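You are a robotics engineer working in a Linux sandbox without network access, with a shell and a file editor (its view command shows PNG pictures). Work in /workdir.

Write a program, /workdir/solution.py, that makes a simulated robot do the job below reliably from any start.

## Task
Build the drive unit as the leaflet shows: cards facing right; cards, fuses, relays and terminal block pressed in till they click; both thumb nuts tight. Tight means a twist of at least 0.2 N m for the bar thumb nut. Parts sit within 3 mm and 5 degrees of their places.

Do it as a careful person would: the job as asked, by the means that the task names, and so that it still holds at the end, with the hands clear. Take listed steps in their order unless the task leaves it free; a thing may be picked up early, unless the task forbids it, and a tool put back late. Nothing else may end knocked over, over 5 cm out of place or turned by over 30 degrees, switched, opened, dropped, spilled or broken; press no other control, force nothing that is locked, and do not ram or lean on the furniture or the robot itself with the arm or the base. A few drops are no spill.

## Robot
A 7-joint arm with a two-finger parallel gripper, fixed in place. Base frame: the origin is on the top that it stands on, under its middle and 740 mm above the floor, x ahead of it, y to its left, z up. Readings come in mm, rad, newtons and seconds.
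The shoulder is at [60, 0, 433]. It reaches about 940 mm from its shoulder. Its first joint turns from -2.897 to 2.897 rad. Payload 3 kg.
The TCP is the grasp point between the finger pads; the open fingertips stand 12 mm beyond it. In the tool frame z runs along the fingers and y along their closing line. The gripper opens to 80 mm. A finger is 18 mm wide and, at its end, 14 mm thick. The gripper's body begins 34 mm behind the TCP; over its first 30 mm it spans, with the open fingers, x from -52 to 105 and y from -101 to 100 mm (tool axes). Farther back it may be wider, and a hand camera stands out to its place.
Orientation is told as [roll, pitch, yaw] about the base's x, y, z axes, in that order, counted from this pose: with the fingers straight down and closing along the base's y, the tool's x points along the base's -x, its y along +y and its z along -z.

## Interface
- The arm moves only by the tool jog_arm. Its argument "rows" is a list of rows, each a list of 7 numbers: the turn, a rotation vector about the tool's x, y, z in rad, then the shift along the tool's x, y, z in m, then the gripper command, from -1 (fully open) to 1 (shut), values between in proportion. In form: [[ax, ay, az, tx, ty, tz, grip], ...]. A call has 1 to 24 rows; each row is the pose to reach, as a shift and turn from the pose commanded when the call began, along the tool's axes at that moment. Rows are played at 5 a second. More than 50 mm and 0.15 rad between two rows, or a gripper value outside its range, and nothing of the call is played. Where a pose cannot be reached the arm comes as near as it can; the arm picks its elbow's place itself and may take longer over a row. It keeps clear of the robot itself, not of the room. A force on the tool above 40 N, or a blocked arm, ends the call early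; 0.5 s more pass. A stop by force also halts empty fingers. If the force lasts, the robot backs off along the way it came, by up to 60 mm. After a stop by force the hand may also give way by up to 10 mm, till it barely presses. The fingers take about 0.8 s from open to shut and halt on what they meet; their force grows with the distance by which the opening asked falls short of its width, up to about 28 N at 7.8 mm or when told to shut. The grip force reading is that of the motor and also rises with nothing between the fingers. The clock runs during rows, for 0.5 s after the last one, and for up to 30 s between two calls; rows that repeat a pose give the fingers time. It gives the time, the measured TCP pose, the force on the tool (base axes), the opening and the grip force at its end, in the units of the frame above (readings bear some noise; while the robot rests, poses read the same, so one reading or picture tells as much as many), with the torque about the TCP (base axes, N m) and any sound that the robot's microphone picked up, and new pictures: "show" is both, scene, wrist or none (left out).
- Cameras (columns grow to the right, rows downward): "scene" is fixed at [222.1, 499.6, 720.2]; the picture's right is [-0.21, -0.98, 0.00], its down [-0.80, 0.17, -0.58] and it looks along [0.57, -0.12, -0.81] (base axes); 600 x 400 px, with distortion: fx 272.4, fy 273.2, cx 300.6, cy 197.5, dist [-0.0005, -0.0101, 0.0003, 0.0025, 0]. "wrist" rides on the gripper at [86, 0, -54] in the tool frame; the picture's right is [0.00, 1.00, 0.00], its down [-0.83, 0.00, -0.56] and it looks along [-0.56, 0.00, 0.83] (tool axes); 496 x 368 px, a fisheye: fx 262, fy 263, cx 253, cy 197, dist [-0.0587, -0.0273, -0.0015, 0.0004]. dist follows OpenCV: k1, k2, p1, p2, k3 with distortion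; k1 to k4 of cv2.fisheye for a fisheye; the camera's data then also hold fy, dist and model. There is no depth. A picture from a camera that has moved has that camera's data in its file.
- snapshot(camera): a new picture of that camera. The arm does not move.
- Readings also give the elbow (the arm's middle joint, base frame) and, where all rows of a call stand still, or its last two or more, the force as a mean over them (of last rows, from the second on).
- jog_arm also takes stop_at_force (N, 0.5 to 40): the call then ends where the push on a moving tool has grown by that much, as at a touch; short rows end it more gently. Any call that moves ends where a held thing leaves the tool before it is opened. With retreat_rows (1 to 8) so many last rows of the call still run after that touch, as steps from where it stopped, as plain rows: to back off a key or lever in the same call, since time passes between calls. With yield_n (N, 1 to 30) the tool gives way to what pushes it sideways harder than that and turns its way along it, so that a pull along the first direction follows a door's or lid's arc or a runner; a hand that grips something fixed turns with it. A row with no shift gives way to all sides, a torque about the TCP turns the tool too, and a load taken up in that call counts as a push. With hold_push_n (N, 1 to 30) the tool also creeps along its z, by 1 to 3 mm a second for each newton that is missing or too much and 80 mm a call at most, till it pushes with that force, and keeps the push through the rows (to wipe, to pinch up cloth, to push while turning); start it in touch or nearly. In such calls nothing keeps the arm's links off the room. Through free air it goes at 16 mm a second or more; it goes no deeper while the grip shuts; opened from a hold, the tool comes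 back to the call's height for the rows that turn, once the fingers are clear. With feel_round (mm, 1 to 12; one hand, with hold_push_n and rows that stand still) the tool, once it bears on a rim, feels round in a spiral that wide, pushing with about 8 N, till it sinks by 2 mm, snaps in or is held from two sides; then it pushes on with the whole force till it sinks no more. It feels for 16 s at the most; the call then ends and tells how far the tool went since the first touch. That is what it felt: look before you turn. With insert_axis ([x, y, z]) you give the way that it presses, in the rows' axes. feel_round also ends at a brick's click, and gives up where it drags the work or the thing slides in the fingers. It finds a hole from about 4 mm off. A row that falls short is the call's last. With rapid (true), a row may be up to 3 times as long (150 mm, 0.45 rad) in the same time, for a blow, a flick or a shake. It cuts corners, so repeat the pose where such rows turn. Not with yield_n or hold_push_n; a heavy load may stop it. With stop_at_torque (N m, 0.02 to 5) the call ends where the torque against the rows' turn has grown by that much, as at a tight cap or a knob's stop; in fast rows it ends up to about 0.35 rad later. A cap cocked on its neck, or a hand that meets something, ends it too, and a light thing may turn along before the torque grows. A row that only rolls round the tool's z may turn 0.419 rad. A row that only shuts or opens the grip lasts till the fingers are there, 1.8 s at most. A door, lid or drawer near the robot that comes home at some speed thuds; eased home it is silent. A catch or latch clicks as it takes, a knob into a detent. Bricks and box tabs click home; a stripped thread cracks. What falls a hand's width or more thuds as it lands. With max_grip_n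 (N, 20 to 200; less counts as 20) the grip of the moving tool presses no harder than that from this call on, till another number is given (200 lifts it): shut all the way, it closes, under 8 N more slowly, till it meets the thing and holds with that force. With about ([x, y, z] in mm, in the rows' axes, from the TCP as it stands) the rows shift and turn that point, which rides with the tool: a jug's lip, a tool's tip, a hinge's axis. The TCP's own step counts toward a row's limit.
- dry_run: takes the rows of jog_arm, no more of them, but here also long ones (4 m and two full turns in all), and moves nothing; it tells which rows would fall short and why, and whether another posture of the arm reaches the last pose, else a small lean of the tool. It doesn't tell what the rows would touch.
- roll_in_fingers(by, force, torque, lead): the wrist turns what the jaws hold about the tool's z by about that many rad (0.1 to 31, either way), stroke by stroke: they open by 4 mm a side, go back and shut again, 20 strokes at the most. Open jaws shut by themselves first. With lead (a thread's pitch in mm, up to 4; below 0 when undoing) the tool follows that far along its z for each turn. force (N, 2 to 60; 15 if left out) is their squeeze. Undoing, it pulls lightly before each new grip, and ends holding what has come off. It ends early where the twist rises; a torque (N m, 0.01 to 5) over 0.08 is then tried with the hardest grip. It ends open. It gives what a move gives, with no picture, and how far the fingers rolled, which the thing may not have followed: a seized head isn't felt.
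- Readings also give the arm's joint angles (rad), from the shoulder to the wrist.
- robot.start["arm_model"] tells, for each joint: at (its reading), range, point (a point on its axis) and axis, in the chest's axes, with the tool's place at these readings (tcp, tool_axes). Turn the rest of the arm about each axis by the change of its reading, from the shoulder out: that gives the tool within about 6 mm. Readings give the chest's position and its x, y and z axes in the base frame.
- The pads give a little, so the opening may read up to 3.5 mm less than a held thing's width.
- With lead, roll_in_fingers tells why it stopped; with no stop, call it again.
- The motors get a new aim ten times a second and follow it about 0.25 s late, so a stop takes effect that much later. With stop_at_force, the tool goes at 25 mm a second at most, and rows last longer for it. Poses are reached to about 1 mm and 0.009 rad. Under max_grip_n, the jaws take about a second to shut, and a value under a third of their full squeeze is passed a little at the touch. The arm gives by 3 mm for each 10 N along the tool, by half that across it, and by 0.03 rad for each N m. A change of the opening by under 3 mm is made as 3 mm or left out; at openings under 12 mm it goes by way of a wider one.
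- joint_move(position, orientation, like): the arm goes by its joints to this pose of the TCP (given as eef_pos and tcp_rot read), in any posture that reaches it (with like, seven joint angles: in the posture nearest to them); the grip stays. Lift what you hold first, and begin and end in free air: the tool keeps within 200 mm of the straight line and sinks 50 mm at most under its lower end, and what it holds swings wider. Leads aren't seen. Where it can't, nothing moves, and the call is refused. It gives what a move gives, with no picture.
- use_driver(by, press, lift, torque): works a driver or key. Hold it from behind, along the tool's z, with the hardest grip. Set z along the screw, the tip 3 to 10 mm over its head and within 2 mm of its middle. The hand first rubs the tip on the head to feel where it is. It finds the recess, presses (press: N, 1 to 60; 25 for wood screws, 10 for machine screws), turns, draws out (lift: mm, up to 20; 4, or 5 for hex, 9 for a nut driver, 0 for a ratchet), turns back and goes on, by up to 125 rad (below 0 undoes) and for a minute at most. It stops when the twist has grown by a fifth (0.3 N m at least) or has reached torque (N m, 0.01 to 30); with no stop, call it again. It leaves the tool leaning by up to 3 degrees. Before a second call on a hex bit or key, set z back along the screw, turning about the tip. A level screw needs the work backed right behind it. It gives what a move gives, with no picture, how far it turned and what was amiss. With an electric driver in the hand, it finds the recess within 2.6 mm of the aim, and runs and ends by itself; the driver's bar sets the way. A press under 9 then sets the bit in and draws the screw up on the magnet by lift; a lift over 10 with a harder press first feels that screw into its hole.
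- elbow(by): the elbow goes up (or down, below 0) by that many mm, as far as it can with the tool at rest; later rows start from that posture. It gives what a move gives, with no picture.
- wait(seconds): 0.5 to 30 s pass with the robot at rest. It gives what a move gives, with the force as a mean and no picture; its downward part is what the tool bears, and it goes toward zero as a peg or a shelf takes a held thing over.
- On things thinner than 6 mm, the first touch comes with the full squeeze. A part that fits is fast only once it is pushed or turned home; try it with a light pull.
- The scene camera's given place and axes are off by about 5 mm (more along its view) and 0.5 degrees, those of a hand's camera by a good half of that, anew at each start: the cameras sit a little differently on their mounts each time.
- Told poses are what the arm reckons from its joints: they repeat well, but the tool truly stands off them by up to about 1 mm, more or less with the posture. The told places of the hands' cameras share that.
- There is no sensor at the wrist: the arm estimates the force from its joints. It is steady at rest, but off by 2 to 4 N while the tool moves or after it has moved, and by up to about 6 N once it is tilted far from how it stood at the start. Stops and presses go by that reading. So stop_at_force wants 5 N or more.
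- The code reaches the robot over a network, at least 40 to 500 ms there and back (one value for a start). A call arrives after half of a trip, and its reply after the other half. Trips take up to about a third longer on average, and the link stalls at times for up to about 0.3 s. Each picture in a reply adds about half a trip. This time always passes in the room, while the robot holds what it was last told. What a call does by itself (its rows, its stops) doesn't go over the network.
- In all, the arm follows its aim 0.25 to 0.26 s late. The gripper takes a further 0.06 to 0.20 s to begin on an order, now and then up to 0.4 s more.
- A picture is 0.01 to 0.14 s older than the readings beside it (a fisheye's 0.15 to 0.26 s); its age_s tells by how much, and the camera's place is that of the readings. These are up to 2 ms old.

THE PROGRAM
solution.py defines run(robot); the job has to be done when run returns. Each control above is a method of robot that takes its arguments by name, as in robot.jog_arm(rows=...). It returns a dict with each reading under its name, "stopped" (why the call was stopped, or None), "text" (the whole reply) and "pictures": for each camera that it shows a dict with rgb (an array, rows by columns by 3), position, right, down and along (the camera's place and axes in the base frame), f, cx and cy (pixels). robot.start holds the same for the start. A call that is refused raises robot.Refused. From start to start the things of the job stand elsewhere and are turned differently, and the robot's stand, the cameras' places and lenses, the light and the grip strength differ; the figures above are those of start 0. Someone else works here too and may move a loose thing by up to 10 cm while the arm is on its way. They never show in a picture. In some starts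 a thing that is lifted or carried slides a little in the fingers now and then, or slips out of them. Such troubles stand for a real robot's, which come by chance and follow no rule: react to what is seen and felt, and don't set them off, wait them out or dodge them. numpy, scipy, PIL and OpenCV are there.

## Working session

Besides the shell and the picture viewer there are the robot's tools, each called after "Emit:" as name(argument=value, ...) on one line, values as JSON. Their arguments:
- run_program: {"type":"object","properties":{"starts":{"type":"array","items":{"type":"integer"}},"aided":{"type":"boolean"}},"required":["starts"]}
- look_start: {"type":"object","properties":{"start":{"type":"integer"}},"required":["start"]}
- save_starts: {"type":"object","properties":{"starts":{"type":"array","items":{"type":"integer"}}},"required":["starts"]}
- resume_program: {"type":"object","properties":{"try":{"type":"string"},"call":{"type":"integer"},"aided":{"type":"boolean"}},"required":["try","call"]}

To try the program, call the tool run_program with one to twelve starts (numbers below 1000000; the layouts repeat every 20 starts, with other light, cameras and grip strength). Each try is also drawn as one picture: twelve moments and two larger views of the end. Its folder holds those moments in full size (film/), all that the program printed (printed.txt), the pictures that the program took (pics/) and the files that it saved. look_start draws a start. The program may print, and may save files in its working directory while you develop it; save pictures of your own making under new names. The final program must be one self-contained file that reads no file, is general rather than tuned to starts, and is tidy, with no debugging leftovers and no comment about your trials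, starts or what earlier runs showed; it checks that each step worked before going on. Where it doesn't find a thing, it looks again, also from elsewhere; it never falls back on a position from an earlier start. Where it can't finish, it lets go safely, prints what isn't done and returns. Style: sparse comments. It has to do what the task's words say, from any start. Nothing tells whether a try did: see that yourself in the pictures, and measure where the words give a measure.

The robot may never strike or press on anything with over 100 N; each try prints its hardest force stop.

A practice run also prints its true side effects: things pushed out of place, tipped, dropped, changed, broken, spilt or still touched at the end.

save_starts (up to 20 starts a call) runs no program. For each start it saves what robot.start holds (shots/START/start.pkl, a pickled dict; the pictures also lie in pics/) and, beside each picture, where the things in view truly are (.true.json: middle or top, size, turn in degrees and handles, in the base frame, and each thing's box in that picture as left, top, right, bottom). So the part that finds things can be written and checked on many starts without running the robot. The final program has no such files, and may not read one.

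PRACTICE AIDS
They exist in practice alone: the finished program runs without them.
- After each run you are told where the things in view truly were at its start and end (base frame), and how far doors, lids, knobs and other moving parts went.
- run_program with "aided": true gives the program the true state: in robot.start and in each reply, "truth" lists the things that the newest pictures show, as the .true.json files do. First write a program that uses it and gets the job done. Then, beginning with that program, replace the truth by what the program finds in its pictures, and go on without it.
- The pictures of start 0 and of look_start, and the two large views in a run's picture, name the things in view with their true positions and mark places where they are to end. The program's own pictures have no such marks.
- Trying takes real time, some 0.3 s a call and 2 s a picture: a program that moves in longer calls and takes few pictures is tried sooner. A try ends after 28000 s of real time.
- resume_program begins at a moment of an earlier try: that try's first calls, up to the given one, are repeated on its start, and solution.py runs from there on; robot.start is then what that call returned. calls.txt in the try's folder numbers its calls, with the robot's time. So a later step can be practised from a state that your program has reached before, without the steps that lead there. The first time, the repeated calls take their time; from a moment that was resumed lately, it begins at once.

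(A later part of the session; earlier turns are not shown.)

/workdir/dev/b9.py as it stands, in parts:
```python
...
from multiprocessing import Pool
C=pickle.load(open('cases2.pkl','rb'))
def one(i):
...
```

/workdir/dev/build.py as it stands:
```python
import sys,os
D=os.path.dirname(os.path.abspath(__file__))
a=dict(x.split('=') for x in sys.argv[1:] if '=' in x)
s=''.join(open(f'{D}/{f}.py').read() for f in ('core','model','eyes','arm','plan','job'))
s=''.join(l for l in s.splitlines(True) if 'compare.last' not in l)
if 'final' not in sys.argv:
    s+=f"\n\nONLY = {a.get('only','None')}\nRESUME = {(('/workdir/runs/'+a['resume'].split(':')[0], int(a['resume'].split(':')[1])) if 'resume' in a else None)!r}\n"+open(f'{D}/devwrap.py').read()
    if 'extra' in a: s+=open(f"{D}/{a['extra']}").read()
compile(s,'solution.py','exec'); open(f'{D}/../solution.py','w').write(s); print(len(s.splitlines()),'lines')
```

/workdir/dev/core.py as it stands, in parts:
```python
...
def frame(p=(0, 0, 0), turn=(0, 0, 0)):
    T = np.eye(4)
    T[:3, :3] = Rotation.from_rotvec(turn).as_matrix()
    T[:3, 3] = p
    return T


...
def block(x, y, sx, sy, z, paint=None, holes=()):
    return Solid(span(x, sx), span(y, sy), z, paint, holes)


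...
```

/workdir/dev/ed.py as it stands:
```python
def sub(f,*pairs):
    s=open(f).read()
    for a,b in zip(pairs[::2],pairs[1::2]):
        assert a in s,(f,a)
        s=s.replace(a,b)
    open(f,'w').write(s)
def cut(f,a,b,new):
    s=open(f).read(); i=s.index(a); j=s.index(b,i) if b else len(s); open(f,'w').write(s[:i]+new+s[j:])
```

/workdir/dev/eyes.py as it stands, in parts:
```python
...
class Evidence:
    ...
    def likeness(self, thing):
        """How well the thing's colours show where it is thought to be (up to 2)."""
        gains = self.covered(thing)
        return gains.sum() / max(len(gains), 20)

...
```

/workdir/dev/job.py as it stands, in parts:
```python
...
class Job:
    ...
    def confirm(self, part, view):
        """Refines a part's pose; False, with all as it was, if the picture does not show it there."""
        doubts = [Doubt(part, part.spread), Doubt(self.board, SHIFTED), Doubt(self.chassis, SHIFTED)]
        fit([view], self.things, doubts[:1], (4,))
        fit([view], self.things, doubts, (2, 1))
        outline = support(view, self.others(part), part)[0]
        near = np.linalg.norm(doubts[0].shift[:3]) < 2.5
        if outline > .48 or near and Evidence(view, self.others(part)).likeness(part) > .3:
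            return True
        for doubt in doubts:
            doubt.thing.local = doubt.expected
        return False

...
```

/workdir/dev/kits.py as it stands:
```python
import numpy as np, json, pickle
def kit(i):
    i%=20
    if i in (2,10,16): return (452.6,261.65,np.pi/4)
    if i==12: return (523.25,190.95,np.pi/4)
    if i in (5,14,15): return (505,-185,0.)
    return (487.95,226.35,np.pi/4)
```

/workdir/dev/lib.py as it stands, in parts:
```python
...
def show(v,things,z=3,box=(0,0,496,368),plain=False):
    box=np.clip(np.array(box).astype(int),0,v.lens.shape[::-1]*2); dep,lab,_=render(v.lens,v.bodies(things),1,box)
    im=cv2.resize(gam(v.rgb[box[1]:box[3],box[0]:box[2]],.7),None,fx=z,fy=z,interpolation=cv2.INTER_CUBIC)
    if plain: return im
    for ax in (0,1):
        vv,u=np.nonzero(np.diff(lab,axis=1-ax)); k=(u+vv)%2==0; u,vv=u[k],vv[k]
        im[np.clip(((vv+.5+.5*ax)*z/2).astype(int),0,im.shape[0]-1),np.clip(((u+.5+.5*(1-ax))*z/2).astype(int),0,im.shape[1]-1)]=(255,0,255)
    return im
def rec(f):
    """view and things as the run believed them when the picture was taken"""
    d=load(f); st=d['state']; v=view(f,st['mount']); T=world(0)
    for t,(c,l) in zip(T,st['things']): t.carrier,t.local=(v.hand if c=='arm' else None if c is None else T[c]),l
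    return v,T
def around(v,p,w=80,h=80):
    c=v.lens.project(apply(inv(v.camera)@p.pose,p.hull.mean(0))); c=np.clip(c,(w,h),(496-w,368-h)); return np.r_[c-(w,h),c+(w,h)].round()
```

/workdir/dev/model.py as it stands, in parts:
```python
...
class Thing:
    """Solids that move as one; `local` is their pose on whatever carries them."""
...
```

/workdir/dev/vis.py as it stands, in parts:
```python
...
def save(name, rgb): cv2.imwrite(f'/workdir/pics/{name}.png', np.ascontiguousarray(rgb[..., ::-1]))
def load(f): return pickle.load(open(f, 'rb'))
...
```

```bash
cd /workdir/dev; export OMP_NUM_THREADS=1 OPENBLAS_NUM_THREADS=1; python3 - <<'E'
from ed import *
sub('job.py',"likeness(part) > .3","likeness(part) > -.3")
from lib import *
C=pickle.load(open('cases2.pkl','rb')); out=[]
for i in (34,36,38,40,66,71,108,31,24,112,119,89):
    fs,k,c,tr,lost=C[i]; v,T=rec(fs[0]); t=Thing('c',[block(0,0,4,4,(0,4))],None,frame(c)); b=around(v,t,125,110)
    im=cv2.resize(show(v,T,2,b,True),(375,330),interpolation=cv2.INTER_AREA); cv2.putText(im,str(i),(5,20),0,.6,(255,255,0),2); out.append(im)
save('q8',np.vstack([np.hstack(out[i:i+4]) for i in (0,4,8)]))
E
grep -h "^   hunted\|card: \|=== part\|DROP" ../runs/026_start62/log.txt | sed -n '/part 8/,/part 12/p' | cut -c1-200 | head -40
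```

```text
=== part 8 axis card call 346 real 1224s cpu 204s
DROP 8 axis card at row 6 of 12
axis card: it slipped out of the fingers
   hunted [0.06 0.45 0.03 0.12 0.11 0.45 0.47 0.08] [-0.01  0.91  0.07  0.01  0.11  0.91  0.47 -0.13] 1 False [-196.22   55.65   11.19    0.2     1.09   -0.34]
axis card: there is no way to take it
   hunted [0.04 0.46 0.1  0.12 0.1  0.46 0.12 0.05] [-0.06  0.77  0.21 -0.09  0.14  0.77 -0.17 -0.16] 5 False [-196.13   55.87   10.59    0.21    1.09   -0.34]
axis card: there is no way to take it
=== part 9 axis card call 385 real 1481s cpu 262s
DROP 9 axis card at row 8 of 15
axis card: it slipped out of the fingers
   hunted [0.07 0.56 0.06 0.16 0.09 0.5  0.32 0.13] [ 0.09  1.43 -0.    0.02  0.22  1.42  0.39  0.1 ] 1 False [-192.72  -35.6     8.44   -0.45    0.94    0.8 ]
axis card: there is no way to take it
   hunted [0.06 0.57 0.07 0.17 0.11 0.57 0.34 0.14] [-0.05  1.56  0.08  0.04  0.19  1.56  0.5   0.17] 5 False [-192.57  -35.59    8.66   -0.45    0.94    0.8 ]
axis card: there is no way to take it
=== part 10 axis card call 423 real 1809s cpu 381s
DROP 10 axis card at row 5 of 12
axis card: it slipped out of the fingers
   hunted [0.15 0.35 0.16 0.2  0.19 0.35 0.35 0.26] [ 0.07 -0.13  0.09 -0.49 -0.01  0.59 -0.14  0.33] 5 False [-63.79 171.56   7.57   0.02   1.56  -0.07]
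axis card: there is no way to take it
   hunted [0.14 0.3  0.24 0.21 0.2  0.47 0.36 0.26] [-0.27  0.42  0.19 -0.14  0.    0.9  -0.18  0.26] 5 False [ -2.06 165.43  10.64  -2.17  -0.01   2.25]
axis card: there is no way to take it
=== part 11 axis card call 461 real 1981s cpu 425s
DROP 11 axis card at row 6 of 15
axis card: it slipped out of the fingers
   hunted [0.12 0.5  0.15 0.21 0.16 0.5  0.52 0.14] [0.21 1.68 0.05 0.18 0.59 1.68 0.92 0.22] 1 False [-191.66 -113.93   18.46   -0.31    1.48    0.33]
axis card: there is no way to take it
   hunted [0.09 0.48 0.12 0.19 0.17 0.48 0.49 0.11] [0.25 1.69 0.06 0.15 0.7  1.69 0.92 0.29] 1 False [-191.81 -113.7    18.71   -0.31    1.48    0.32]
axis card: there is no way to take it
=== part 12 axis card call 499 real 2135s cpu 464s
=== part 8 axis card call 558 real 2321s cpu 501s
   hunted [0.08 0.26 0.12 0.12 0.18 0.26 0.35 0.18] [0.06 1.73 0.19 0.59 0.22 1.72 0.99 0.06] 1 False [-202.99   52.98   17.73    0.05    1.55    0.04]
axis card: there is no way to take it
   hunted [0.08 0.27 0.13 0.12 0.15 0.27 0.36 0.18] [ 0.06  1.71  0.22  0.6   0.17  1.71  0.97 -0.03] 1 False [-203.41   52.49   18.66    0.1     1.57    0.09]
axis card: there is no way to take it
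=== part 9 axis card call 582 real 2417s cpu 540s
   hunted [0.08 0.54 0.08 0.12 0.09 0.54 0.55 0.17] [ 0.01  1.48 -0.07  0.05  0.36  1.48  0.73 -0.09] 1 False [-197.52  -27.98   12.39   -0.52    1.17    0.67]
axis card: there is no way to take it
   hunted [0.08 0.53 0.06 0.1  0.16 0.53 0.54 0.15] [ 0.02  1.48 -0.02 -0.08  0.7   1.48  0.73 -0.04] 5 False [-197.41  -28.11   12.09   -0.52    1.17    0.67]
axis card: there is no way to take it
=== part 10 axis card call 606 real 2648s cpu 636s
```

View /workdir/pics/q8.png

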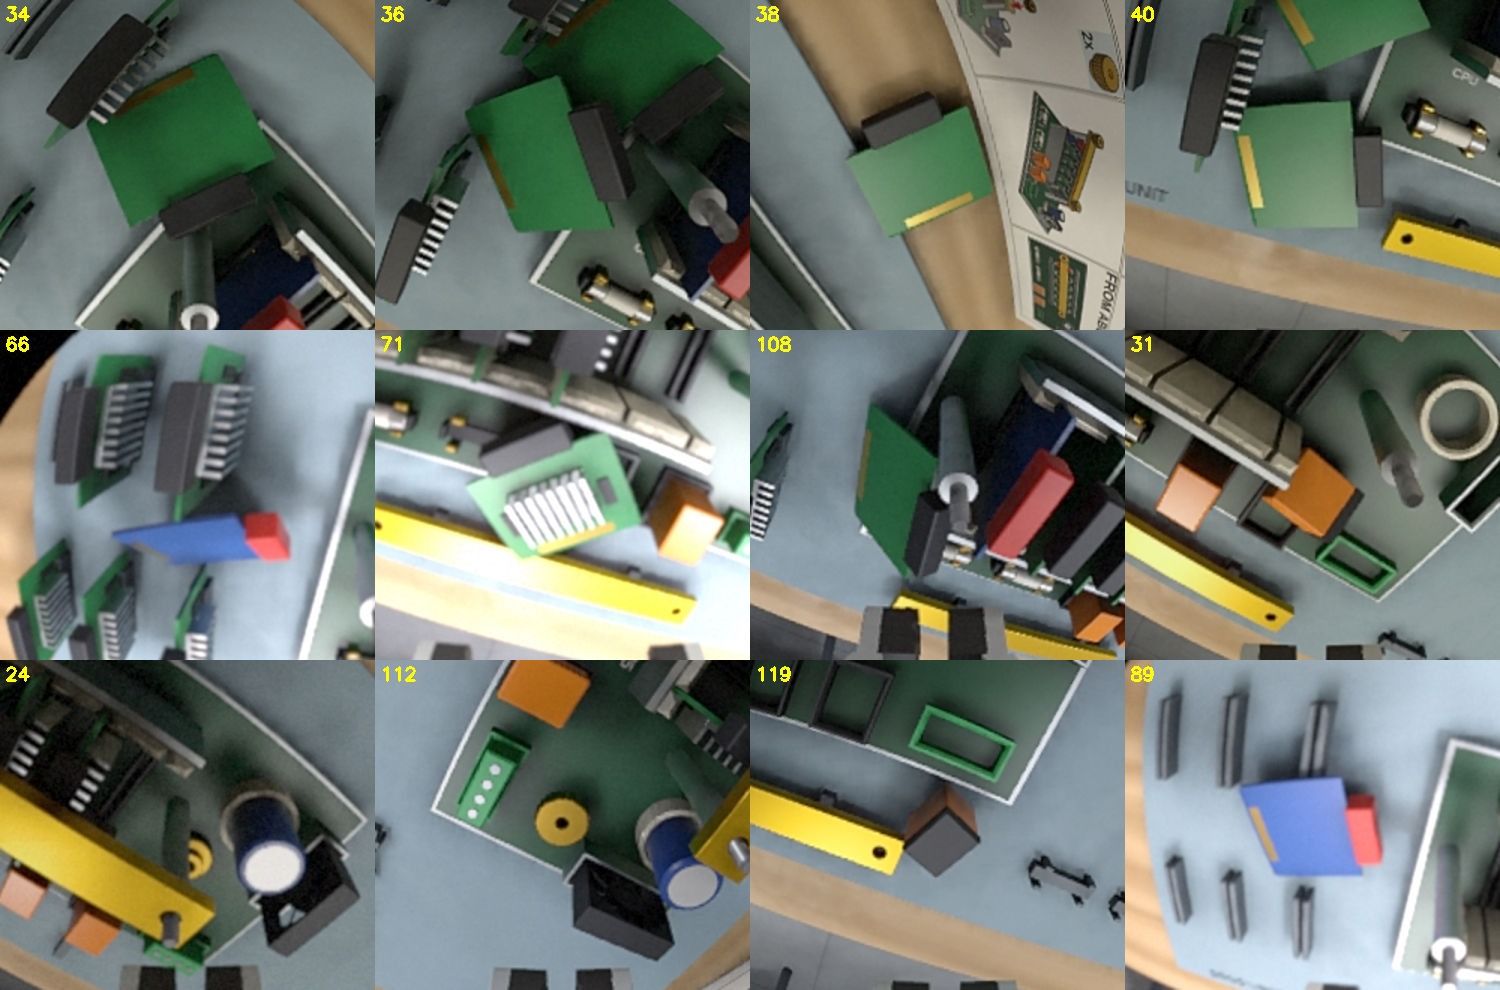

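```bash
cd /workdir/dev; python3 build.py; df -h /workdir | tail -1
```

```text
1657 lines
/dev/vda        252G  6.0G   76G   8% /
```

Emit:
run_program(starts=[111,112,113,114,115,116,117,118,119,120])

```text
start 111: the program ran to its end; ended at 1211 s after 653 calls; force stops 0; side effects: none; picture: runs/027_start111/film.png
truly, at the start (base frame, mm): smoothing capacitor middle [571.0, 433.0, 32.0], turned 45.0 degrees; cooling fan middle [624.0, 486.0, 33.0], turned 45.0 degrees; card clamp bar middle [576.0, 139.0, 20.0], turned 45.0 degrees; cartridge fuse middle [705.0, 292.0, 21.0], turned 45.0 degrees; cartridge fuse middle [751.0, 338.0, 21.0], turned 45.0 degrees; brake relay middle [659.0, 331.0, 26.0], turned 45.0 degrees; brake relay middle [701.0, 373.0, 26.0], turned 45.0 degrees; terminal block middle [627.0, 391.0, 20.0], turned 45.0 degrees; processor card middle [225.0, 45.0, 44.0], turned 45.0 degrees; axis driver card middle [264.0, 84.0, 44.0], turned 45.0 degrees; axis driver card middle [301.0, 121.0, 44.0], turned 45.0 degrees; axis driver card middle [308.0, -34.0, 44.0], turned 45.0 degrees; axis driver card middle [345.0, 3.0, 44.0], turned 45.0 degrees; axis driver card middle [382.0, 40.0, 44.0], turned 45.0 degrees; bar thumb nut middle [744.0, 416.0, 16.0], turned 45.0 degrees; bar thumb nut middle [698.0, 462.0, 16.0], turned 45.0 degrees
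truly, at the end (base frame, mm): smoothing capacitor middle [526.0, 320.0, 43.0], turned 49.0 degrees; cooling fan middle [559.0, 339.0, 44.0], turned 45.0 degrees; card clamp bar middle [450.0, 212.0, 96.0], turned 45.0 degrees; cartridge fuse middle [455.0, 113.0, 28.0], turned 45.0 degrees; cartridge fuse middle [497.0, 155.0, 28.0], turned 45.0 degrees; brake relay middle [537.0, 195.0, 37.0], turned 45.0 degrees; brake relay middle [568.0, 226.0, 37.0], turned 45.0 degrees; terminal block middle [606.0, 265.0, 31.0], turned 45.0 degrees; processor card middle [402.0, 165.0, 55.0], turned 45.0 degrees; axis driver card middle [423.0, 186.0, 55.0], turned 45.0 degrees; axis driver card middle [461.0, 224.0, 56.0], turned 45.0 degrees; axis driver card middle [442.0, 205.0, 55.0], turned 45.0 degrees; axis driver card middle [480.0, 243.0, 55.0], turned 45.0 degrees; axis driver card middle [499.0, 262.0, 56.0], turned 45.0 degrees; bar thumb nut middle [382.0, 145.0, 108.0], turned 9.0 degrees; bar thumb nut middle [517.0, 280.0, 108.0], turned 30.0 degrees
[164] capacitor: it slipped out of the fingers
[653] The drive unit is built.
[653] END real 1867s cpu 184s

start 112: the program ran to its end; ended at 1194 s after 633 calls; force stops 0; side effects: none; picture: runs/027_start112/film.png
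truly, at the start (base frame, mm): smoothing capacitor middle [606.0, 398.0, 32.0], turned 45.0 degrees; cooling fan middle [659.0, 451.0, 33.0], turned 45.0 degrees; card clamp bar middle [611.0, 103.0, 20.0], turned 45.0 degrees; cartridge fuse middle [740.0, 257.0, 21.0], turned 45.0 degrees; cartridge fuse middle [786.0, 303.0, 21.0], turned 45.0 degrees; brake relay middle [694.0, 296.0, 26.0], turned 45.0 degrees; brake relay middle [737.0, 338.0, 26.0], turned 45.0 degrees; terminal block middle [662.0, 356.0, 20.0], turned 45.0 degrees; processor card middle [260.0, 10.0, 44.0], turned 45.0 degrees; axis driver card middle [299.0, 49.0, 44.0], turned 45.0 degrees; axis driver card middle [336.0, 86.0, 44.0], turned 45.0 degrees; axis driver card middle [344.0, -69.0, 44.0], turned 45.0 degrees; axis driver card middle [381.0, -32.0, 44.0], turned 45.0 degrees; axis driver card middle [417.0, 5.0, 44.0], turned 45.0 degrees; bar thumb nut middle [779.0, 381.0, 16.0], turned 45.0 degrees; bar thumb nut middle [733.0, 427.0, 16.0], turned 45.0 degrees
truly, at the end (base frame, mm): smoothing capacitor middle [561.0, 283.0, 43.0], turned 44.0 degrees; cooling fan middle [595.0, 303.0, 44.0], turned 45.0 degrees; card clamp bar middle [486.0, 177.0, 96.0], turned 45.0 degrees; cartridge fuse middle [490.0, 77.0, 28.0], turned 45.0 degrees; cartridge fuse middle [533.0, 120.0, 28.0], turned 45.0 degrees; brake relay middle [572.0, 159.0, 37.0], turned 45.0 degrees; brake relay middle [603.0, 190.0, 37.0], turned 45.0 degrees; terminal block middle [642.0, 229.0, 31.0], turned 45.0 degrees; processor card middle [437.0, 129.0, 55.0], turned 45.0 degrees; axis driver card middle [459.0, 150.0, 55.0], turned 45.0 degrees; axis driver card middle [497.0, 188.0, 56.0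], turned 45.0 degrees; axis driver card middle [478.0, 169.0, 56.0], turned 45.0 degrees; axis driver card middle [516.0, 208.0, 55.0], turned 45.0 degrees; axis driver card middle [535.0, 227.0, 55.0], turned 45.0 degrees; bar thumb nut middle [417.0, 109.0, 108.0], turned 18.0 degrees; bar thumb nut middle [552.0, 244.0, 108.0], turned 17.0 degrees
[633] The drive unit is built.
[633] END real 1794s cpu 164s

start 113: the program ran to its end; ended at 1339 s after 705 calls; force stops 0; side effects: none; picture: runs/027_start113/film.png
truly, at the start (base frame, mm): smoothing capacitor middle [571.0, 434.0, 32.0], turned 45.0 degrees; cooling fan middle [624.0, 487.0, 33.0], turned 45.0 degrees; card clamp bar middle [576.0, 139.0, 20.0], turned 45.0 degrees; cartridge fuse middle [705.0, 292.0, 21.0], turned 45.0 degrees; cartridge fuse middle [751.0, 338.0, 21.0], turned 45.0 degrees; brake relay middle [659.0, 331.0, 26.0], turned 45.0 degrees; brake relay middle [701.0, 373.0, 26.0], turned 45.0 degrees; terminal block middle [627.0, 391.0, 20.0], turned 45.0 degrees; processor card middle [225.0, 45.0, 44.0], turned 45.0 degrees; axis driver card middle [264.0, 84.0, 44.0], turned 45.0 degrees; axis driver card middle [301.0, 121.0, 44.0], turned 45.0 degrees; axis driver card middle [308.0, -34.0, 44.0], turned 45.0 degrees; axis driver card middle [345.0, 3.0, 44.0], turned 45.0 degrees; axis driver card middle [382.0, 40.0, 44.0], turned 45.0 degrees; bar thumb nut middle [744.0, 416.0, 16.0], turned 45.0 degrees; bar thumb nut middle [698.0, 462.0, 16.0], turned 45.0 degrees
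truly, at the end (base frame, mm): smoothing capacitor middle [526.0, 319.0, 43.0], turned 46.0 degrees; cooling fan middle [559.0, 339.0, 44.0], turned 44.0 degrees; card clamp bar middle [450.0, 212.0, 96.0], turned 45.0 degrees; cartridge fuse middle [454.0, 112.0, 28.0], turned 45.0 degrees; cartridge fuse middle [497.0, 155.0, 28.0], turned 45.0 degrees; brake relay middle [537.0, 195.0, 37.0], turned 45.0 degrees; brake relay middle [568.0, 226.0, 37.0], turned 45.0 degrees; terminal block middle [606.0, 264.0, 31.0], turned 46.0 degrees; processor card middle [402.0, 164.0, 55.0], turned 45.0 degrees; axis driver card middle [423.0, 186.0, 55.0], turned 45.0 degrees; axis driver card middle [461.0, 224.0, 55.0], turned 45.0 degrees; axis driver card middle [442.0, 205.0, 55.0], turned 45.0 degrees; axis driver card middle [480.0, 243.0, 56.0], turned 45.0 degrees; axis driver card middle [499.0, 262.0, 56.0], turned 45.0 degrees; bar thumb nut middle [382.0, 145.0, 108.0], turned 21.0 degrees; bar thumb nut middle [517.0, 280.0, 108.0], turned 21.0 degrees
[104] relay: it slipped out of the fingers
[369] axis card: it slipped out of the fingers
[534] thumb nut: it slipped out of the fingers
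[705] The drive unit is built.
[705] END real 2059s cpu 257s

start 114: the program ran to its end; ended at 1224 s after 620 calls; force stops 0; side effects: none; picture: runs/027_start114/film.png
truly, at the start (base frame, mm): smoothing capacitor middle [710.0, -97.0, 32.0], turned 0.0 degrees; cooling fan middle [785.0, -97.0, 33.0], turned 0.0 degrees; card clamp bar middle [505.0, -309.0, 20.0], turned 0.0 degrees; cartridge fuse middle [705.0, -292.0, 21.0], turned 0.0 degrees; cartridge fuse middle [770.0, -292.0, 21.0], turned 0.0 degrees; brake relay middle [700.0, -232.0, 26.0], turned 0.0 degrees; brake relay middle [760.0, -232.0, 26.0], turned 0.0 degrees; terminal block middle [720.0, -167.0, 20.0], turned 0.0 degrees; processor card middle [191.0, -127.0, 44.0], turned 0.0 degrees; axis driver card middle [246.0, -127.0, 44.0], turned 0.0 degrees; axis driver card middle [298.0, -127.0, 44.0], turned 0.0 degrees; axis driver card middle [194.0, -242.0, 44.0], turned 0.0 degrees; axis driver card middle [246.0, -242.0, 44.0], turned 0.0 degrees; axis driver card middle [298.0, -242.0, 44.0], turned 0.0 degrees; bar thumb nut middle [820.0, -232.0, 16.0], turned 0.0 degrees; bar thumb nut middle [820.0, -167.0, 16.0], turned 0.0 degrees
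truly, at the end (base frame, mm): smoothing capacitor middle [597.0, -146.0, 43.0], turned -1.0 degrees; cooling fan middle [635.0, -155.0, 44.0], turned 0.0 degrees; card clamp bar middle [467.0, -168.0, 96.0], turned 0.0 degrees; cartridge fuse middle [401.0, -241.0, 28.0], turned 0.0 degrees; cartridge fuse middle [461.0, -241.0, 28.0], turned 0.0 degrees; brake relay middle [517.0, -241.0, 37.0], turned 1.0 degrees; brake relay middle [561.0, -242.0, 37.0], turned 0.0 degrees; terminal block middle [615.0, -241.0, 31.0], turned 0.0 degrees; processor card middle [400.0, -167.0, 55.0], turned 0.0 degrees; axis driver card middle [430.0, -167.0, 55.0], turned 0.0 degrees; axis driver card middle [484.0, -167.0, 56.0], turned 0.0 degrees; axis driver card middle [457.0, -167.0, 55.0], turned 0.0 degrees; axis driver card middle [511.0, -167.0, 55.0], turned 0.0 degrees; axis driver card middle [538.0, -167.0, 56.0], turned 0.0 degrees; bar thumb nut middle [372.0, -167.0, 108.0], turned -23.0 degrees; bar thumb nut middle [563.0, -167.0, 108.0], turned -25.0 degrees
[620] The drive unit is built.
[620] END real 1830s cpu 170s

start 115: the program ran to its end; ended at 1241 s after 625 calls; force stops 0; side effects: none; picture: runs/027_start115/film.png
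truly, at the start (base frame, mm): smoothing capacitor middle [710.0, -97.0, 32.0], turned 0.0 degrees; cooling fan middle [785.0, -97.0, 33.0], turned 0.0 degrees; card clamp bar middle [505.0, -309.0, 20.0], turned 0.0 degrees; cartridge fuse middle [705.0, -292.0, 21.0], turned 0.0 degrees; cartridge fuse middle [770.0, -292.0, 21.0], turned 0.0 degrees; brake relay middle [700.0, -232.0, 26.0], turned 0.0 degrees; brake relay middle [760.0, -232.0, 26.0], turned 0.0 degrees; terminal block middle [720.0, -167.0, 20.0], turned 0.0 degrees; processor card middle [191.0, -127.0, 44.0], turned 0.0 degrees; axis driver card middle [246.0, -127.0, 44.0], turned 0.0 degrees; axis driver card middle [298.0, -127.0, 44.0], turned 0.0 degrees; axis driver card middle [194.0, -242.0, 44.0], turned 0.0 degrees; axis driver card middle [246.0, -242.0, 44.0], turned 0.0 degrees; axis driver card middle [298.0, -242.0, 44.0], turned 0.0 degrees; bar thumb nut middle [820.0, -232.0, 16.0], turned 0.0 degrees; bar thumb nut middle [820.0, -167.0, 16.0], turned 0.0 degrees
truly, at the end (base frame, mm): smoothing capacitor middle [597.0, -146.0, 43.0], turned 0.0 degrees; cooling fan middle [635.0, -156.0, 44.0], turned 0.0 degrees; card clamp bar middle [468.0, -167.0, 96.0], turned 0.0 degrees; cartridge fuse middle [400.0, -241.0, 28.0], turned 0.0 degrees; cartridge fuse middle [460.0, -241.0, 28.0], turned 0.0 degrees; brake relay middle [517.0, -241.0, 37.0], turned 0.0 degrees; brake relay middle [561.0, -241.0, 37.0], turned 0.0 degrees; terminal block middle [615.0, -241.0, 31.0], turned -1.0 degrees; processor card middle [400.0, -167.0, 55.0], turned 0.0 degrees; axis driver card middle [430.0, -167.0, 56.0], turned 0.0 degrees; axis driver card middle [484.0, -167.0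, 55.0], turned 0.0 degrees; axis driver card middle [457.0, -167.0, 55.0], turned 0.0 degrees; axis driver card middle [511.0, -167.0, 55.0], turned 0.0 degrees; axis driver card middle [538.0, -167.0, 56.0], turned 0.0 degrees; bar thumb nut middle [372.0, -166.0, 108.0], turned -25.0 degrees; bar thumb nut middle [563.0, -167.0, 108.0], turned -25.0 degrees
[150] terminal block: it did not go in
[625] The drive unit is built.
[625] END real 1774s cpu 165s

start 116: the program ran to its end; ended at 1127 s after 628 calls; force stops 0; side effects: none; picture: runs/027_start116/film.png
truly, at the start (base frame, mm): smoothing capacitor middle [535.0, 469.0, 32.0], turned 45.0 degrees; cooling fan middle [588.0, 522.0, 33.0], turned 45.0 degrees; card clamp bar middle [540.0, 174.0, 20.0], turned 45.0 degrees; cartridge fuse middle [670.0, 327.0, 21.0], turned 45.0 degrees; cartridge fuse middle [716.0, 373.0, 21.0], turned 45.0 degrees; brake relay middle [624.0, 366.0, 26.0], turned 45.0 degrees; brake relay middle [666.0, 409.0, 26.0], turned 45.0 degrees; terminal block middle [592.0, 426.0, 20.0], turned 45.0 degrees; processor card middle [189.0, 81.0, 44.0], turned 45.0 degrees; axis driver card middle [229.0, 120.0, 44.0], turned 45.0 degrees; axis driver card middle [265.0, 156.0, 44.0], turned 45.0 degrees; axis driver card middle [273.0, 2.0, 44.0], turned 45.0 degrees; axis driver card middle [310.0, 38.0, 44.0], turned 45.0 degrees; axis driver card middle [347.0, 75.0, 44.0], turned 45.0 degrees; bar thumb nut middle [709.0, 451.0, 16.0], turned 45.0 degrees; bar thumb nut middle [663.0, 497.0, 16.0], turned 45.0 degrees
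truly, at the end (base frame, mm): smoothing capacitor middle [490.0, 354.0, 43.0], turned 45.0 degrees; cooling fan middle [524.0, 375.0, 44.0], turned 45.0 degrees; card clamp bar middle [415.0, 247.0, 96.0], turned 45.0 degrees; cartridge fuse middle [420.0, 148.0, 28.0], turned 45.0 degrees; cartridge fuse middle [462.0, 190.0, 28.0], turned 45.0 degrees; brake relay middle [502.0, 230.0, 37.0], turned 46.0 degrees; brake relay middle [533.0, 262.0, 37.0], turned 45.0 degrees; terminal block middle [571.0, 300.0, 31.0], turned 45.0 degrees; processor card middle [367.0, 200.0, 55.0], turned 45.0 degrees; axis driver card middle [388.0, 221.0, 55.0], turned 45.0 degrees; axis driver card middle [426.0, 259.0, 56.0], turned 45.0 degrees; axis driver card middle [407.0, 240.0, 55.0], turned 45.0 degrees; axis driver card middle [445.0, 278.0, 55.0], turned 45.0 degrees; axis driver card middle [464.0, 298.0, 55.0], turned 45.0 degrees; bar thumb nut middle [347.0, 180.0, 108.0], turned 19.0 degrees; bar thumb nut middle [482.0, 315.0, 108.0], turned 12.0 degrees
[628] The drive unit is built.
[628] END real 1692s cpu 171s

start 117: the program ran to its end; ended at 1191 s after 644 calls; force stops 0; side effects: none; picture: runs/027_start117/film.png
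truly, at the start (base frame, mm): smoothing capacitor middle [571.0, 434.0, 32.0], turned 45.0 degrees; cooling fan middle [624.0, 487.0, 33.0], turned 45.0 degrees; card clamp bar middle [576.0, 139.0, 20.0], turned 45.0 degrees; cartridge fuse middle [705.0, 292.0, 21.0], turned 45.0 degrees; cartridge fuse middle [751.0, 338.0, 21.0], turned 45.0 degrees; brake relay middle [659.0, 331.0, 26.0], turned 45.0 degrees; brake relay middle [701.0, 373.0, 26.0], turned 45.0 degrees; terminal block middle [627.0, 391.0, 20.0], turned 45.0 degrees; processor card middle [225.0, 45.0, 44.0], turned 45.0 degrees; axis driver card middle [264.0, 84.0, 44.0], turned 45.0 degrees; axis driver card middle [301.0, 121.0, 44.0], turned 45.0 degrees; axis driver card middle [308.0, -34.0, 44.0], turned 45.0 degrees; axis driver card middle [345.0, 3.0, 44.0], turned 45.0 degrees; axis driver card middle [382.0, 40.0, 44.0], turned 45.0 degrees; bar thumb nut middle [744.0, 416.0, 16.0], turned 45.0 degrees; bar thumb nut middle [698.0, 462.0, 16.0], turned 45.0 degrees
truly, at the end (base frame, mm): smoothing capacitor middle [525.0, 319.0, 43.0], turned 45.0 degrees; cooling fan middle [559.0, 339.0, 44.0], turned 45.0 degrees; card clamp bar middle [450.0, 212.0, 96.0], turned 45.0 degrees; cartridge fuse middle [455.0, 113.0, 28.0], turned 45.0 degrees; cartridge fuse middle [497.0, 155.0, 28.0], turned 45.0 degrees; brake relay middle [537.0, 195.0, 37.0], turned 46.0 degrees; brake relay middle [568.0, 226.0, 37.0], turned 45.0 degrees; terminal block middle [606.0, 264.0, 31.0], turned 45.0 degrees; processor card middle [402.0, 164.0, 55.0], turned 45.0 degrees; axis driver card middle [423.0, 186.0, 55.0], turned 45.0 degrees; axis driver card middle [461.0, 224.0, 56.0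], turned 45.0 degrees; axis driver card middle [442.0, 205.0, 55.0], turned 45.0 degrees; axis driver card middle [480.0, 243.0, 55.0], turned 45.0 degrees; axis driver card middle [499.0, 262.0, 55.0], turned 45.0 degrees; bar thumb nut middle [382.0, 145.0, 108.0], turned 19.0 degrees; bar thumb nut middle [517.0, 280.0, 108.0], turned 20.0 degrees
[644] The drive unit is built.
[644] END real 1885s cpu 169s

start 118: the program ran to its end; ended at 1343 s after 636 calls; force stops 0; side effects: none; picture: runs/027_start118/film.png
truly, at the start (base frame, mm): smoothing capacitor middle [571.0, 434.0, 32.0], turned 45.0 degrees; cooling fan middle [624.0, 487.0, 33.0], turned 45.0 degrees; card clamp bar middle [576.0, 139.0, 20.0], turned 45.0 degrees; cartridge fuse middle [705.0, 292.0, 21.0], turned 45.0 degrees; cartridge fuse middle [751.0, 338.0, 21.0], turned 45.0 degrees; brake relay middle [659.0, 331.0, 26.0], turned 45.0 degrees; brake relay middle [701.0, 373.0, 26.0], turned 45.0 degrees; terminal block middle [627.0, 391.0, 20.0], turned 45.0 degrees; processor card middle [225.0, 45.0, 44.0], turned 45.0 degrees; axis driver card middle [264.0, 84.0, 44.0], turned 45.0 degrees; axis driver card middle [301.0, 121.0, 44.0], turned 45.0 degrees; axis driver card middle [308.0, -34.0, 44.0], turned 45.0 degrees; axis driver card middle [345.0, 3.0, 44.0], turned 45.0 degrees; axis driver card middle [382.0, 40.0, 44.0], turned 45.0 degrees; bar thumb nut middle [744.0, 416.0, 16.0], turned 45.0 degrees; bar thumb nut middle [698.0, 462.0, 16.0], turned 45.0 degrees
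truly, at the end (base frame, mm): smoothing capacitor middle [525.0, 320.0, 43.0], turned 45.0 degrees; cooling fan middle [558.0, 340.0, 44.0], turned 45.0 degrees; card clamp bar middle [449.0, 213.0, 96.0], turned 45.0 degrees; cartridge fuse middle [453.0, 113.0, 28.0], turned 45.0 degrees; cartridge fuse middle [496.0, 156.0, 28.0], turned 45.0 degrees; brake relay middle [536.0, 196.0, 37.0], turned 45.0 degrees; brake relay middle [567.0, 227.0, 37.0], turned 46.0 degrees; terminal block middle [605.0, 265.0, 31.0], turned 45.0 degrees; processor card middle [401.0, 166.0, 55.0], turned 45.0 degrees; axis driver card middle [422.0, 187.0, 55.0], turned 45.0 degrees; axis driver card middle [461.0, 225.0, 56.0], turned 45.0 degrees; axis driver card middle [441.0, 206.0, 55.0], turned 45.0 degrees; axis driver card middle [480.0, 244.0, 55.0], turned 45.0 degrees; axis driver card middle [499.0, 263.0, 55.0], turned 45.0 degrees; bar thumb nut middle [381.0, 146.0, 108.0], turned 20.0 degrees; bar thumb nut middle [516.0, 280.0, 108.0], turned 21.0 degrees
[636] The drive unit is built.
[636] END real 2035s cpu 164s

start 119: the program ran to its end; ended at 1138 s after 628 calls; force stops 0; side effects: none; picture: runs/027_start119/film.png
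truly, at the start (base frame, mm): smoothing capacitor middle [571.0, 434.0, 32.0], turned 45.0 degrees; cooling fan middle [624.0, 487.0, 33.0], turned 45.0 degrees; card clamp bar middle [576.0, 139.0, 20.0], turned 45.0 degrees; cartridge fuse middle [705.0, 292.0, 21.0], turned 45.0 degrees; cartridge fuse middle [751.0, 338.0, 21.0], turned 45.0 degrees; brake relay middle [659.0, 331.0, 26.0], turned 45.0 degrees; brake relay middle [701.0, 373.0, 26.0], turned 45.0 degrees; terminal block middle [627.0, 391.0, 20.0], turned 45.0 degrees; processor card middle [225.0, 45.0, 44.0], turned 45.0 degrees; axis driver card middle [264.0, 84.0, 44.0], turned 45.0 degrees; axis driver card middle [301.0, 121.0, 44.0], turned 45.0 degrees; axis driver card middle [308.0, -34.0, 44.0], turned 45.0 degrees; axis driver card middle [345.0, 3.0, 44.0], turned 45.0 degrees; axis driver card middle [382.0, 40.0, 44.0], turned 45.0 degrees; bar thumb nut middle [744.0, 416.0, 16.0], turned 45.0 degrees; bar thumb nut middle [698.0, 462.0, 16.0], turned 45.0 degrees
truly, at the end (base frame, mm): smoothing capacitor middle [525.0, 319.0, 43.0], turned 45.0 degrees; cooling fan middle [558.0, 339.0, 44.0], turned 44.0 degrees; card clamp bar middle [449.0, 213.0, 96.0], turned 45.0 degrees; cartridge fuse middle [454.0, 113.0, 28.0], turned 45.0 degrees; cartridge fuse middle [497.0, 155.0, 28.0], turned 45.0 degrees; brake relay middle [536.0, 195.0, 37.0], turned 45.0 degrees; brake relay middle [567.0, 226.0, 37.0], turned 45.0 degrees; terminal block middle [605.0, 265.0, 31.0], turned 45.0 degrees; processor card middle [401.0, 164.0, 55.0], turned 45.0 degrees; axis driver card middle [423.0, 186.0, 55.0], turned 45.0 degrees; axis driver card middle [461.0, 224.0, 55.0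], turned 45.0 degrees; axis driver card middle [442.0, 205.0, 55.0], turned 45.0 degrees; axis driver card middle [480.0, 243.0, 55.0], turned 45.0 degrees; axis driver card middle [499.0, 262.0, 55.0], turned 45.0 degrees; bar thumb nut middle [382.0, 144.0, 108.0], turned 21.0 degrees; bar thumb nut middle [516.0, 280.0, 108.0], turned 22.0 degrees
[628] The drive unit is built.
[628] END real 1806s cpu 166s

start 120: the program ran to its end; ended at 1127 s after 622 calls; force stops 0; side effects: none; picture: runs/027_start120/film.png
truly, at the start (base frame, mm): smoothing capacitor middle [571.0, 433.0, 32.0], turned 45.0 degrees; cooling fan middle [624.0, 486.0, 33.0], turned 45.0 degrees; card clamp bar middle [576.0, 139.0, 20.0], turned 45.0 degrees; cartridge fuse middle [705.0, 292.0, 21.0], turned 45.0 degrees; cartridge fuse middle [751.0, 338.0, 21.0], turned 45.0 degrees; brake relay middle [659.0, 331.0, 26.0], turned 45.0 degrees; brake relay middle [701.0, 373.0, 26.0], turned 45.0 degrees; terminal block middle [627.0, 391.0, 20.0], turned 45.0 degrees; processor card middle [225.0, 45.0, 44.0], turned 45.0 degrees; axis driver card middle [264.0, 84.0, 44.0], turned 45.0 degrees; axis driver card middle [301.0, 121.0, 44.0], turned 45.0 degrees; axis driver card middle [308.0, -34.0, 44.0], turned 45.0 degrees; axis driver card middle [345.0, 3.0, 44.0], turned 45.0 degrees; axis driver card middle [382.0, 40.0, 44.0], turned 45.0 degrees; bar thumb nut middle [744.0, 416.0, 16.0], turned 45.0 degrees; bar thumb nut middle [698.0, 462.0, 16.0], turned 45.0 degrees
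truly, at the end (base frame, mm): smoothing capacitor middle [525.0, 319.0, 43.0], turned 45.0 degrees; cooling fan middle [559.0, 339.0, 44.0], turned 45.0 degrees; card clamp bar middle [450.0, 212.0, 96.0], turned 45.0 degrees; cartridge fuse middle [455.0, 112.0, 28.0], turned 45.0 degrees; cartridge fuse middle [497.0, 155.0, 28.0], turned 45.0 degrees; brake relay middle [537.0, 195.0, 37.0], turned 45.0 degrees; brake relay middle [568.0, 226.0, 37.0], turned 45.0 degrees; terminal block middle [606.0, 264.0, 31.0], turned 45.0 degrees; processor card middle [402.0, 164.0, 55.0], turned 46.0 degrees; axis driver card middle [423.0, 185.0, 56.0], turned 45.0 degrees; axis driver card middle [461.0, 224.0, 55.0], turned 45.0 degrees; axis driver card middle [442.0, 204.0, 55.0], turned 45.0 degrees; axis driver card middle [480.0, 243.0, 55.0], turned 46.0 degrees; axis driver card middle [499.0, 262.0, 55.0], turned 45.0 degrees; bar thumb nut middle [382.0, 144.0, 108.0], turned 22.0 degrees; bar thumb nut middle [517.0, 279.0, 108.0], turned 22.0 degrees
[622] The drive unit is built.
[622] END real 1664s cpu 167s
```

```bash
cd /workdir/runs; for r in 027_*; do echo "$r $(grep twists $r/log.txt | sed 's/ \+/ /g' | sed 's/ twists [-0-9.e]* //' | awk -F'] ' '{print $1"]"}' | grep -v '^\[0\]' | tr '\n' ' ' | cut -c1-260)"; done; grep -v "^   fit\|look.look\|truth\|grasp None\| dry " 027_start115/log.txt | grep -B22 -A24 "did not go in" | cut -c1-130; cat 027_start111/printed.txt | tail -5; ls 027_start111 | grep -v "^v"
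```

```text
027_start111 [0. 0.13 0.26 0.19 0.56] [ 0. -0.05 0.06 0.24 0.25 0.08 0.13 0.38 0.07 0.06 0.14 0.08 0.2 ] 
027_start112 [0. 0.45 0.31 0.2 0.18 0.06 0.03 0.24 0.42 0.44 0.44 0.34 0.29] [ 0. 0.18 0.18 -0.01 0.2 0.21 0.34 0.38 0.32 0.12 0.15 0.01 0.13] 
027_start113 [0. 0.32 0.54] [ 0. 0.08 0.02 0.06 -0.02 -0.06 0.04 0.18 0.19 0.19 0.28 -0.05 0.01] 
027_start114 [0. 0.39 0.5 ] [0. 0.42 0.08 0.06 0.06 0.1 0.15 0.12 0.36 0.24 0.22 0.26 0.2 ] 
027_start115 [ 0. 0.42 0.43 0.35 0.32 0.21 -0.01 0.12 0.04 0.3 0.34 0.35 0.29] [0. 0.28 0.54] 
027_start116 [0. 0.37 0.27 0.36 0.65] [ 0. 0.21 0.26 0.46 0.47 0.23 0.38 0.19 0.28 -0. 0.32 0.6 ] 
027_start117 [0. 0.06 0.34 0.23 0.5 0.32 0.29 0.32 0.29 0.11 0.22 0.3 0.43] [ 0. 0.16 0.41 0.33 0.48 0.37 0.29 0.09 0. -0.08 0.18 0.32 0.38] 
027_start118 [0. 0.09 0.35 0.44 0.19 0.36 0.27 0.13 0.18 0. 0.24 0.3 0.22] [0. 0.41 0.36 0.25 0.07 0.17 0.07 0.2 0.43 0.33 0.43 0.28 0.18] 
027_start119 [ 0. 0.38 0.4 0.33 0.37 0.16 0.12 0.1 -0.01 0.24 0.24 0.19 0.15] [ 0. 0.28 0.23 0.2 0.19 -0.09 0.1 0.31 0.39 0.15 0.09 0.08 0.1 ] 
027_start120 [ 0. 0.34 0.18 -0. 0.24 0.28 0.06 -0. 0.16 0.18 0.28 0.12 0.24] [0. 0.1 0.32 0.2 0.16 0.42 0.53] 
=== part 4 terminal block call 129 real 395s cpu 55s
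   grasp (array([-0.,  0.,  0.]), array([-0.,  0., 24.]), 14)
131 254s fetch.pick 1 tcp [  0.8 -19.8 190.6] F [ 1.1 -2.1  0.9] w 24.1 
132 258s pick.go 12 tcp [213.4  17.2  90.9] F [ 1.   1.1 -1.4] w 24.1 q [-0.2  0.9 -0.   1.6  0.   0.6 -0.3] 
   like terminal block [68]
134 262s fetch.pick 4 tcp [215.5  18.3  54.3] F [ 2.5 -2.5  1.1] w 24.1 
   like terminal block [73]
136 267s fetch.pick 3 tcp [215.7  17.5  33.2] F [ 1.4 -0.   1.4] w 24.1 
137 268s fetch.pick 1 tcp [214.8  18.1  33.5] F [ 0.9 -0.  -0.6] w 13.2 
138 270s fetch.pick 3 seat [104.8  74.2  10.8   3.8 -17.9  -1.6] F [-1.3 -0.7 -1.7] w 13.2 
139 272s align.go 9 seat [ 0.5 -0.6 59.2 -0.3 -3.9  0.4] F [ 3.1 -3.  -1.7] w 13.2 q [-0.4  0.7 -0.   1.9  0.   0.5 -0.4] 
140 274s insert.align 4 seat [ 0.1 -0.  22.4 -0.3 -3.9  0.4] F [ 2.1 -1.9 -0.8] w 13.2 
   like terminal block [45 29 26 28 30 21 16 15 16 20 21 20 22]
142 278s insert.align 1 seat [ 0.2 -0.  12.4 -1.7  3.9  0.1] F [ 1.1 -2.8  1.1] w 13.2 
   like terminal block [50 35 32 35 36 26 18 18 19 18 15 13 14]
144 281s insert.lower 1 seat [ 0.1  0.2  9.5 -0.2  3.2  5.9] F [-0.5 -1.6  1. ] w 13.2 
145 282s insert.lower 1 seat [-0.8 -0.1  8.2  0.7  1.2  5.9] F [ 1.2 -0.6  1.2] w 13.2 
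146 283s insert.lower 1 seat [ 0.3 -0.5  6.6  0.7  1.2  5.9] F [ 1.  -1.6  3.5] w 13.2 
147 284s insert.lower 1 seat [ 0.2 -0.4  6.5  1.7 -0.9 -1.1] F [-0.9  0.2  7. ] w 13.2 
148 285s insert.lower 1 seat [ 0.2 -0.4  6.4  3.7 -2.9 -1. ] F [-2.8  0.8 11.6] w 13.2 
149 286s insert.lower 1 seat [ 0.1 -0.5  6.3  3.7 -3.9 -1. ] F [-4.6  1.3 14.3] w 13.2 
150 287s insert.lower 1 seat [ 0.  -0.6  6.2  1.7 -0.9 -1.1] F [-0.3  0.   7.2] w 13.2 
terminal block: it did not go in
151 288s install.recover 1 seat [ 0.  -0.6  6.2  1.7 -0.9 -1.1] F [-0.4  0.2  7.4] w 13.2 
152 291s install.recover 6 seat [ 0.6 -0.4 53.6 -0.3  1.2 -3.1] F [ 1.3 -3.6 -1.3] w 13.2 
153 292s align.go 3 seat [-1.4  0.1 59.7  0.7  1.2  5.9] F [ 0.7 -1.5 -0.6] w 13.2 q [-0.4  0.7  0.   2.   0.   0.4 -0.4] 
154 294s insert.align 4 seat [-1.   0.3 22.8 -0.3  1.2 -3.1] F [ 1.6 -2.5  2.1] w 13.2 
   like terminal block [45 33 22 23 28 22 16 14 16 19 19 20 21]
156 297s insert.align 1 seat [-0.5  0.3 12.5  2.5  2.5  2.7] F [ 2.6 -0.4  1.1] w 13.2 
   like terminal block [50 43 32 32 38 35 25 19 20 22 20 15 16]
158 300s insert.align 1 seat [-1.8  0.  11.6 -7.  -0.5 -4.2] F [ 3.4  0.4 -0.4] w 13.2 
159 301s insert.align 1 seat [-1.8  0.  11.6 -7.  -0.5 -4.2] F [ 3.3  0.5 -0.3] w 13.2 
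160 302s insert.align 1 seat [-0.8  0.1 11.5  1.  -2.7  5.1] F [ 1.1 -0.3  0.2] w 13.2 
   like terminal block [50 39 29 36 39 30 21 15 17 17 15 12 11]
162 306s insert.lower 1 seat [-0.7  0.1 10.3  1.2 -3.7  4.4] F [ 1.1 -0.8  1.7] w 13.2 
163 307s insert.lower 1 seat [-0.9  0.1  8.4  5.4  5.2 -3.5] F [ 0.2 -0.6  2.4] w 13.2 
164 308s insert.lower 1 seat [-0.7 -0.6  7.3  3.4  5.2 -3.6] F [ 0.5 -0.4  3.4] w 13.2 
165 309s insert.lower 1 seat [-0.8 -0.5  3.9  0.2 -1.7  4.4] F [-0.8 -2.4 -0.6] w 13.2 
166 310s insert.lower 1 seat [-1.  -0.6  2.5  0.2 -1.7  4.4] F [-1.2 -0.9  1. ] w 13.2 
167 311s insert.lower 1 seat [-1.2 -0.7  2.  -3.7  2.4 -0.8] F [-4.  -1.6  5.8] w 13.2 
168 312s insert.lower 1 seat [-1.1 -0.6  1.8 -4.8  0.4 -0.8] F [-2.2 -0.7  8.4] w 13.2 
169 313s insert.lower 1 seat [-1.  -0.6  1.4 -4.7  3.4 -0.8] F [-5.6  1.5 11.4] w 13.2 
170 314s insert.lower 1 seat [-1.  -0.6  1.3 -4.8  0.4 -0.8] F [-4.4  1.  12.9] w 13.2 
171 315s insert.lower 1 seat [-0.9 -0.8  0.7 -6.5  9.4 -0.8] F [-7.1  1.4 17. ] w 13.2 heard: snap
172 316s insert.lower 1 seat [-0.9 -0.8  0.7 -6.6  7.4 -0.8] F [-3.  -0.6  8.2] w 13.2 
173 317s insert.let_go 1 seat [-1.  -1.3  0.7 -6.5 11.4 -0.8] F [-0.8 -2.1  0.5] w 20.1 
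174 319s insert.let_go 3 tcp [108.6 -55.2  64.7] F [ 0.8 -1.5 -2.8] w 20.1 
[164] capacitor: it slipped out of the fingers
[653] The drive unit is built.
[653] END real 1867s cpu 184s
calls.txt
film
film.png
log.txt
pics
printed.txt
solution.py
start.pkl
states.pkl
```

```bash
cd /workdir/runs; for r in 027_start111 027_start113; do grep -v "^   fit\|look.look\|truth\|grasp None\| dry \|^   like\|colour\|look_at.go\|recover" $r/log.txt | grep -B3 -A4 "slipped out" | cut -c1-210; done
```

```text
162 284s fetch.pick 1 tcp [205.9  88.   49.7] F [ 1.  -1.3  0.8] w 29.2 
163 285s fetch.pick 3 seat [113.6  47.6  10.6  -4.7  -8.   -1.8] F [ 0.  -1.4 -1.3] w 29.2 
164 287s align.go 9 seat [ 44.7  19.4  52.8  -3.6 -12.1  -0.8] F [2.1 1.  1.8] w 0.0 q [ 0.4  0.7  0.2  2.  -0.3  0.5 -1. ] stopped in row 6: the held thing left the tool; the commanded pose is now the measured
capacitor: it slipped out of the fingers
   hunt 1.8914751 [176.64  75.48   9.42   0.    -0.01   1.8 ]
   hunted [0.26 0.76 0.77 0.77 0.32 0.28 0.28 0.37 0.57] [-1.18  1.52  1.53  1.53  0.5   0.33  0.41  0.53  1.01] 3 False [175.5   74.63   9.23   0.     0.     0.01]
   grasp (array([-0.,  0.,  0.]), array([-0.,  0., 41.]), 30)
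178 319s fetch.pick 1 tcp [177.6  76.  140.5] F [-0.1  0.1  0.4] w 39.9 
102 199s fetch.pick 1 tcp [254.2 -46.2  43.3] F [0.1 0.1 2.2] w 21.3 
103 200s fetch.pick 3 seat [198.4   9.8   8.5   6.6   4.8   1.4] F [ 0.   1.1 -2. ] w 21.3 
104 201s align.go 12 seat [184.    8.3  50.8   4.6   1.8   1.4] F [0.6 0.8 1.7] w 0.0 q [ 0.3  1.1  0.3  1.3 -0.3  0.8 -1.7] stopped in row 3: the held thing left the tool; the commanded pose is now the measure
relay: it slipped out of the fingers
   hunt 1.3545369 [257.54 -46.82   8.74   0.    -0.     0.04]
   hunted [0.75 0.75 0.76 0.75 0.57 0.57 0.43 0.47 0.72] [1.75 1.75 1.74 1.75 1.29 1.29 0.87 1.15 0.23] 0 False [257.89 -47.28   7.97   0.    -0.     0.01]
   grasp (array([90.,  0.,  0.]), array([-0., -0., 36.]), 22)
118 233s fetch.pick 1 tcp [256.7 -46.8 139.8] F [-0.5 -0.4  1.1] w 31.9 
--
367 594s fetch.pick 1 tcp [-206.8   58.4   82.1] F [0.8 0.9 2. ] w 39.2 
368 595s fetch.pick 3 seat [-188.7   40.7    9.9    1.2   45.9    0.8] F [ 0.4 -0.7  1.1] w 40.0 
369 596s align.go 12 seat [-188.4   40.6   15.1    2.1   43.9    1.4] F [ 0.1 -0.6  1.4] w 0.0 q [ 0.3  0.3  0.2  2.8 -0.4  0.5  0. ] stopped in row 1: the held thing left the tool; the commanded pose is now th
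axis card: it slipped out of the fingers
   hunt 1.1509898 [-121.12  -31.85   55.16    1.27    1.11    1.11]
   hunted [-0.14  0.03 -0.63] [-0.65  0.7  -3.75] 1 True [-65.56  -0.32  -6.06  -0.06  -0.23  -0.18]
   hunt 0.51484394 [-208.68   94.56   81.22   -3.14    0.08   -0.  ]
   hunted [0.58 0.58 0.39 0.39 0.22 0.14 0.19 0.25 0.26] [ 0.72  0.72  0.59  0.59 -0.35 -0.36 -1.17 -1.18 -0.52] 1 False [-212.1    57.45    8.11    0.01    0.06   -0.  ]
--
532 885s fetch.pick 1 tcp [313.3 -46.9  24. ] F [0.4 0.3 2.1] w 25.2 
533 886s fetch.pick 3 seat [448.2 -65.7 -71.3   0.4  -0.8   4.4] F [ 0.5 -0.2  0.8] w 21.0 
534 887s align.go 23 seat [449.  -65.3 -67.6  -1.5  -2.8   3.9] F [-1.3 -0.1  0.5] w 0.0 q [ 0.2  1.4  0.5  0.9 -0.7  0.7 -3.1] stopped in row 1: the held thing left the tool; the commanded pose is now the meas
thumb nut: it slipped out of the fingers
   hunt 1.9215535 [319.51 -40.89  23.2    1.13   2.93   0.01]
   hunted [0.7  0.7  0.63 0.69 0.41 0.41 0.41 0.41 0.5 ] [1.68 1.68 1.67 1.68 1.58 1.57 1.58 1.56 1.26] 1 False [315.94 -42.8    8.07   0.     0.     0.02]
   grasp (array([ -0.,   0., -15.]), array([-1.3,  0. , 15.8]), 26)
552 924s fetch.pick 1 tcp [264.5 -69.8 139.2] F [-0.1  0.8  2.1] w 36.1 
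```

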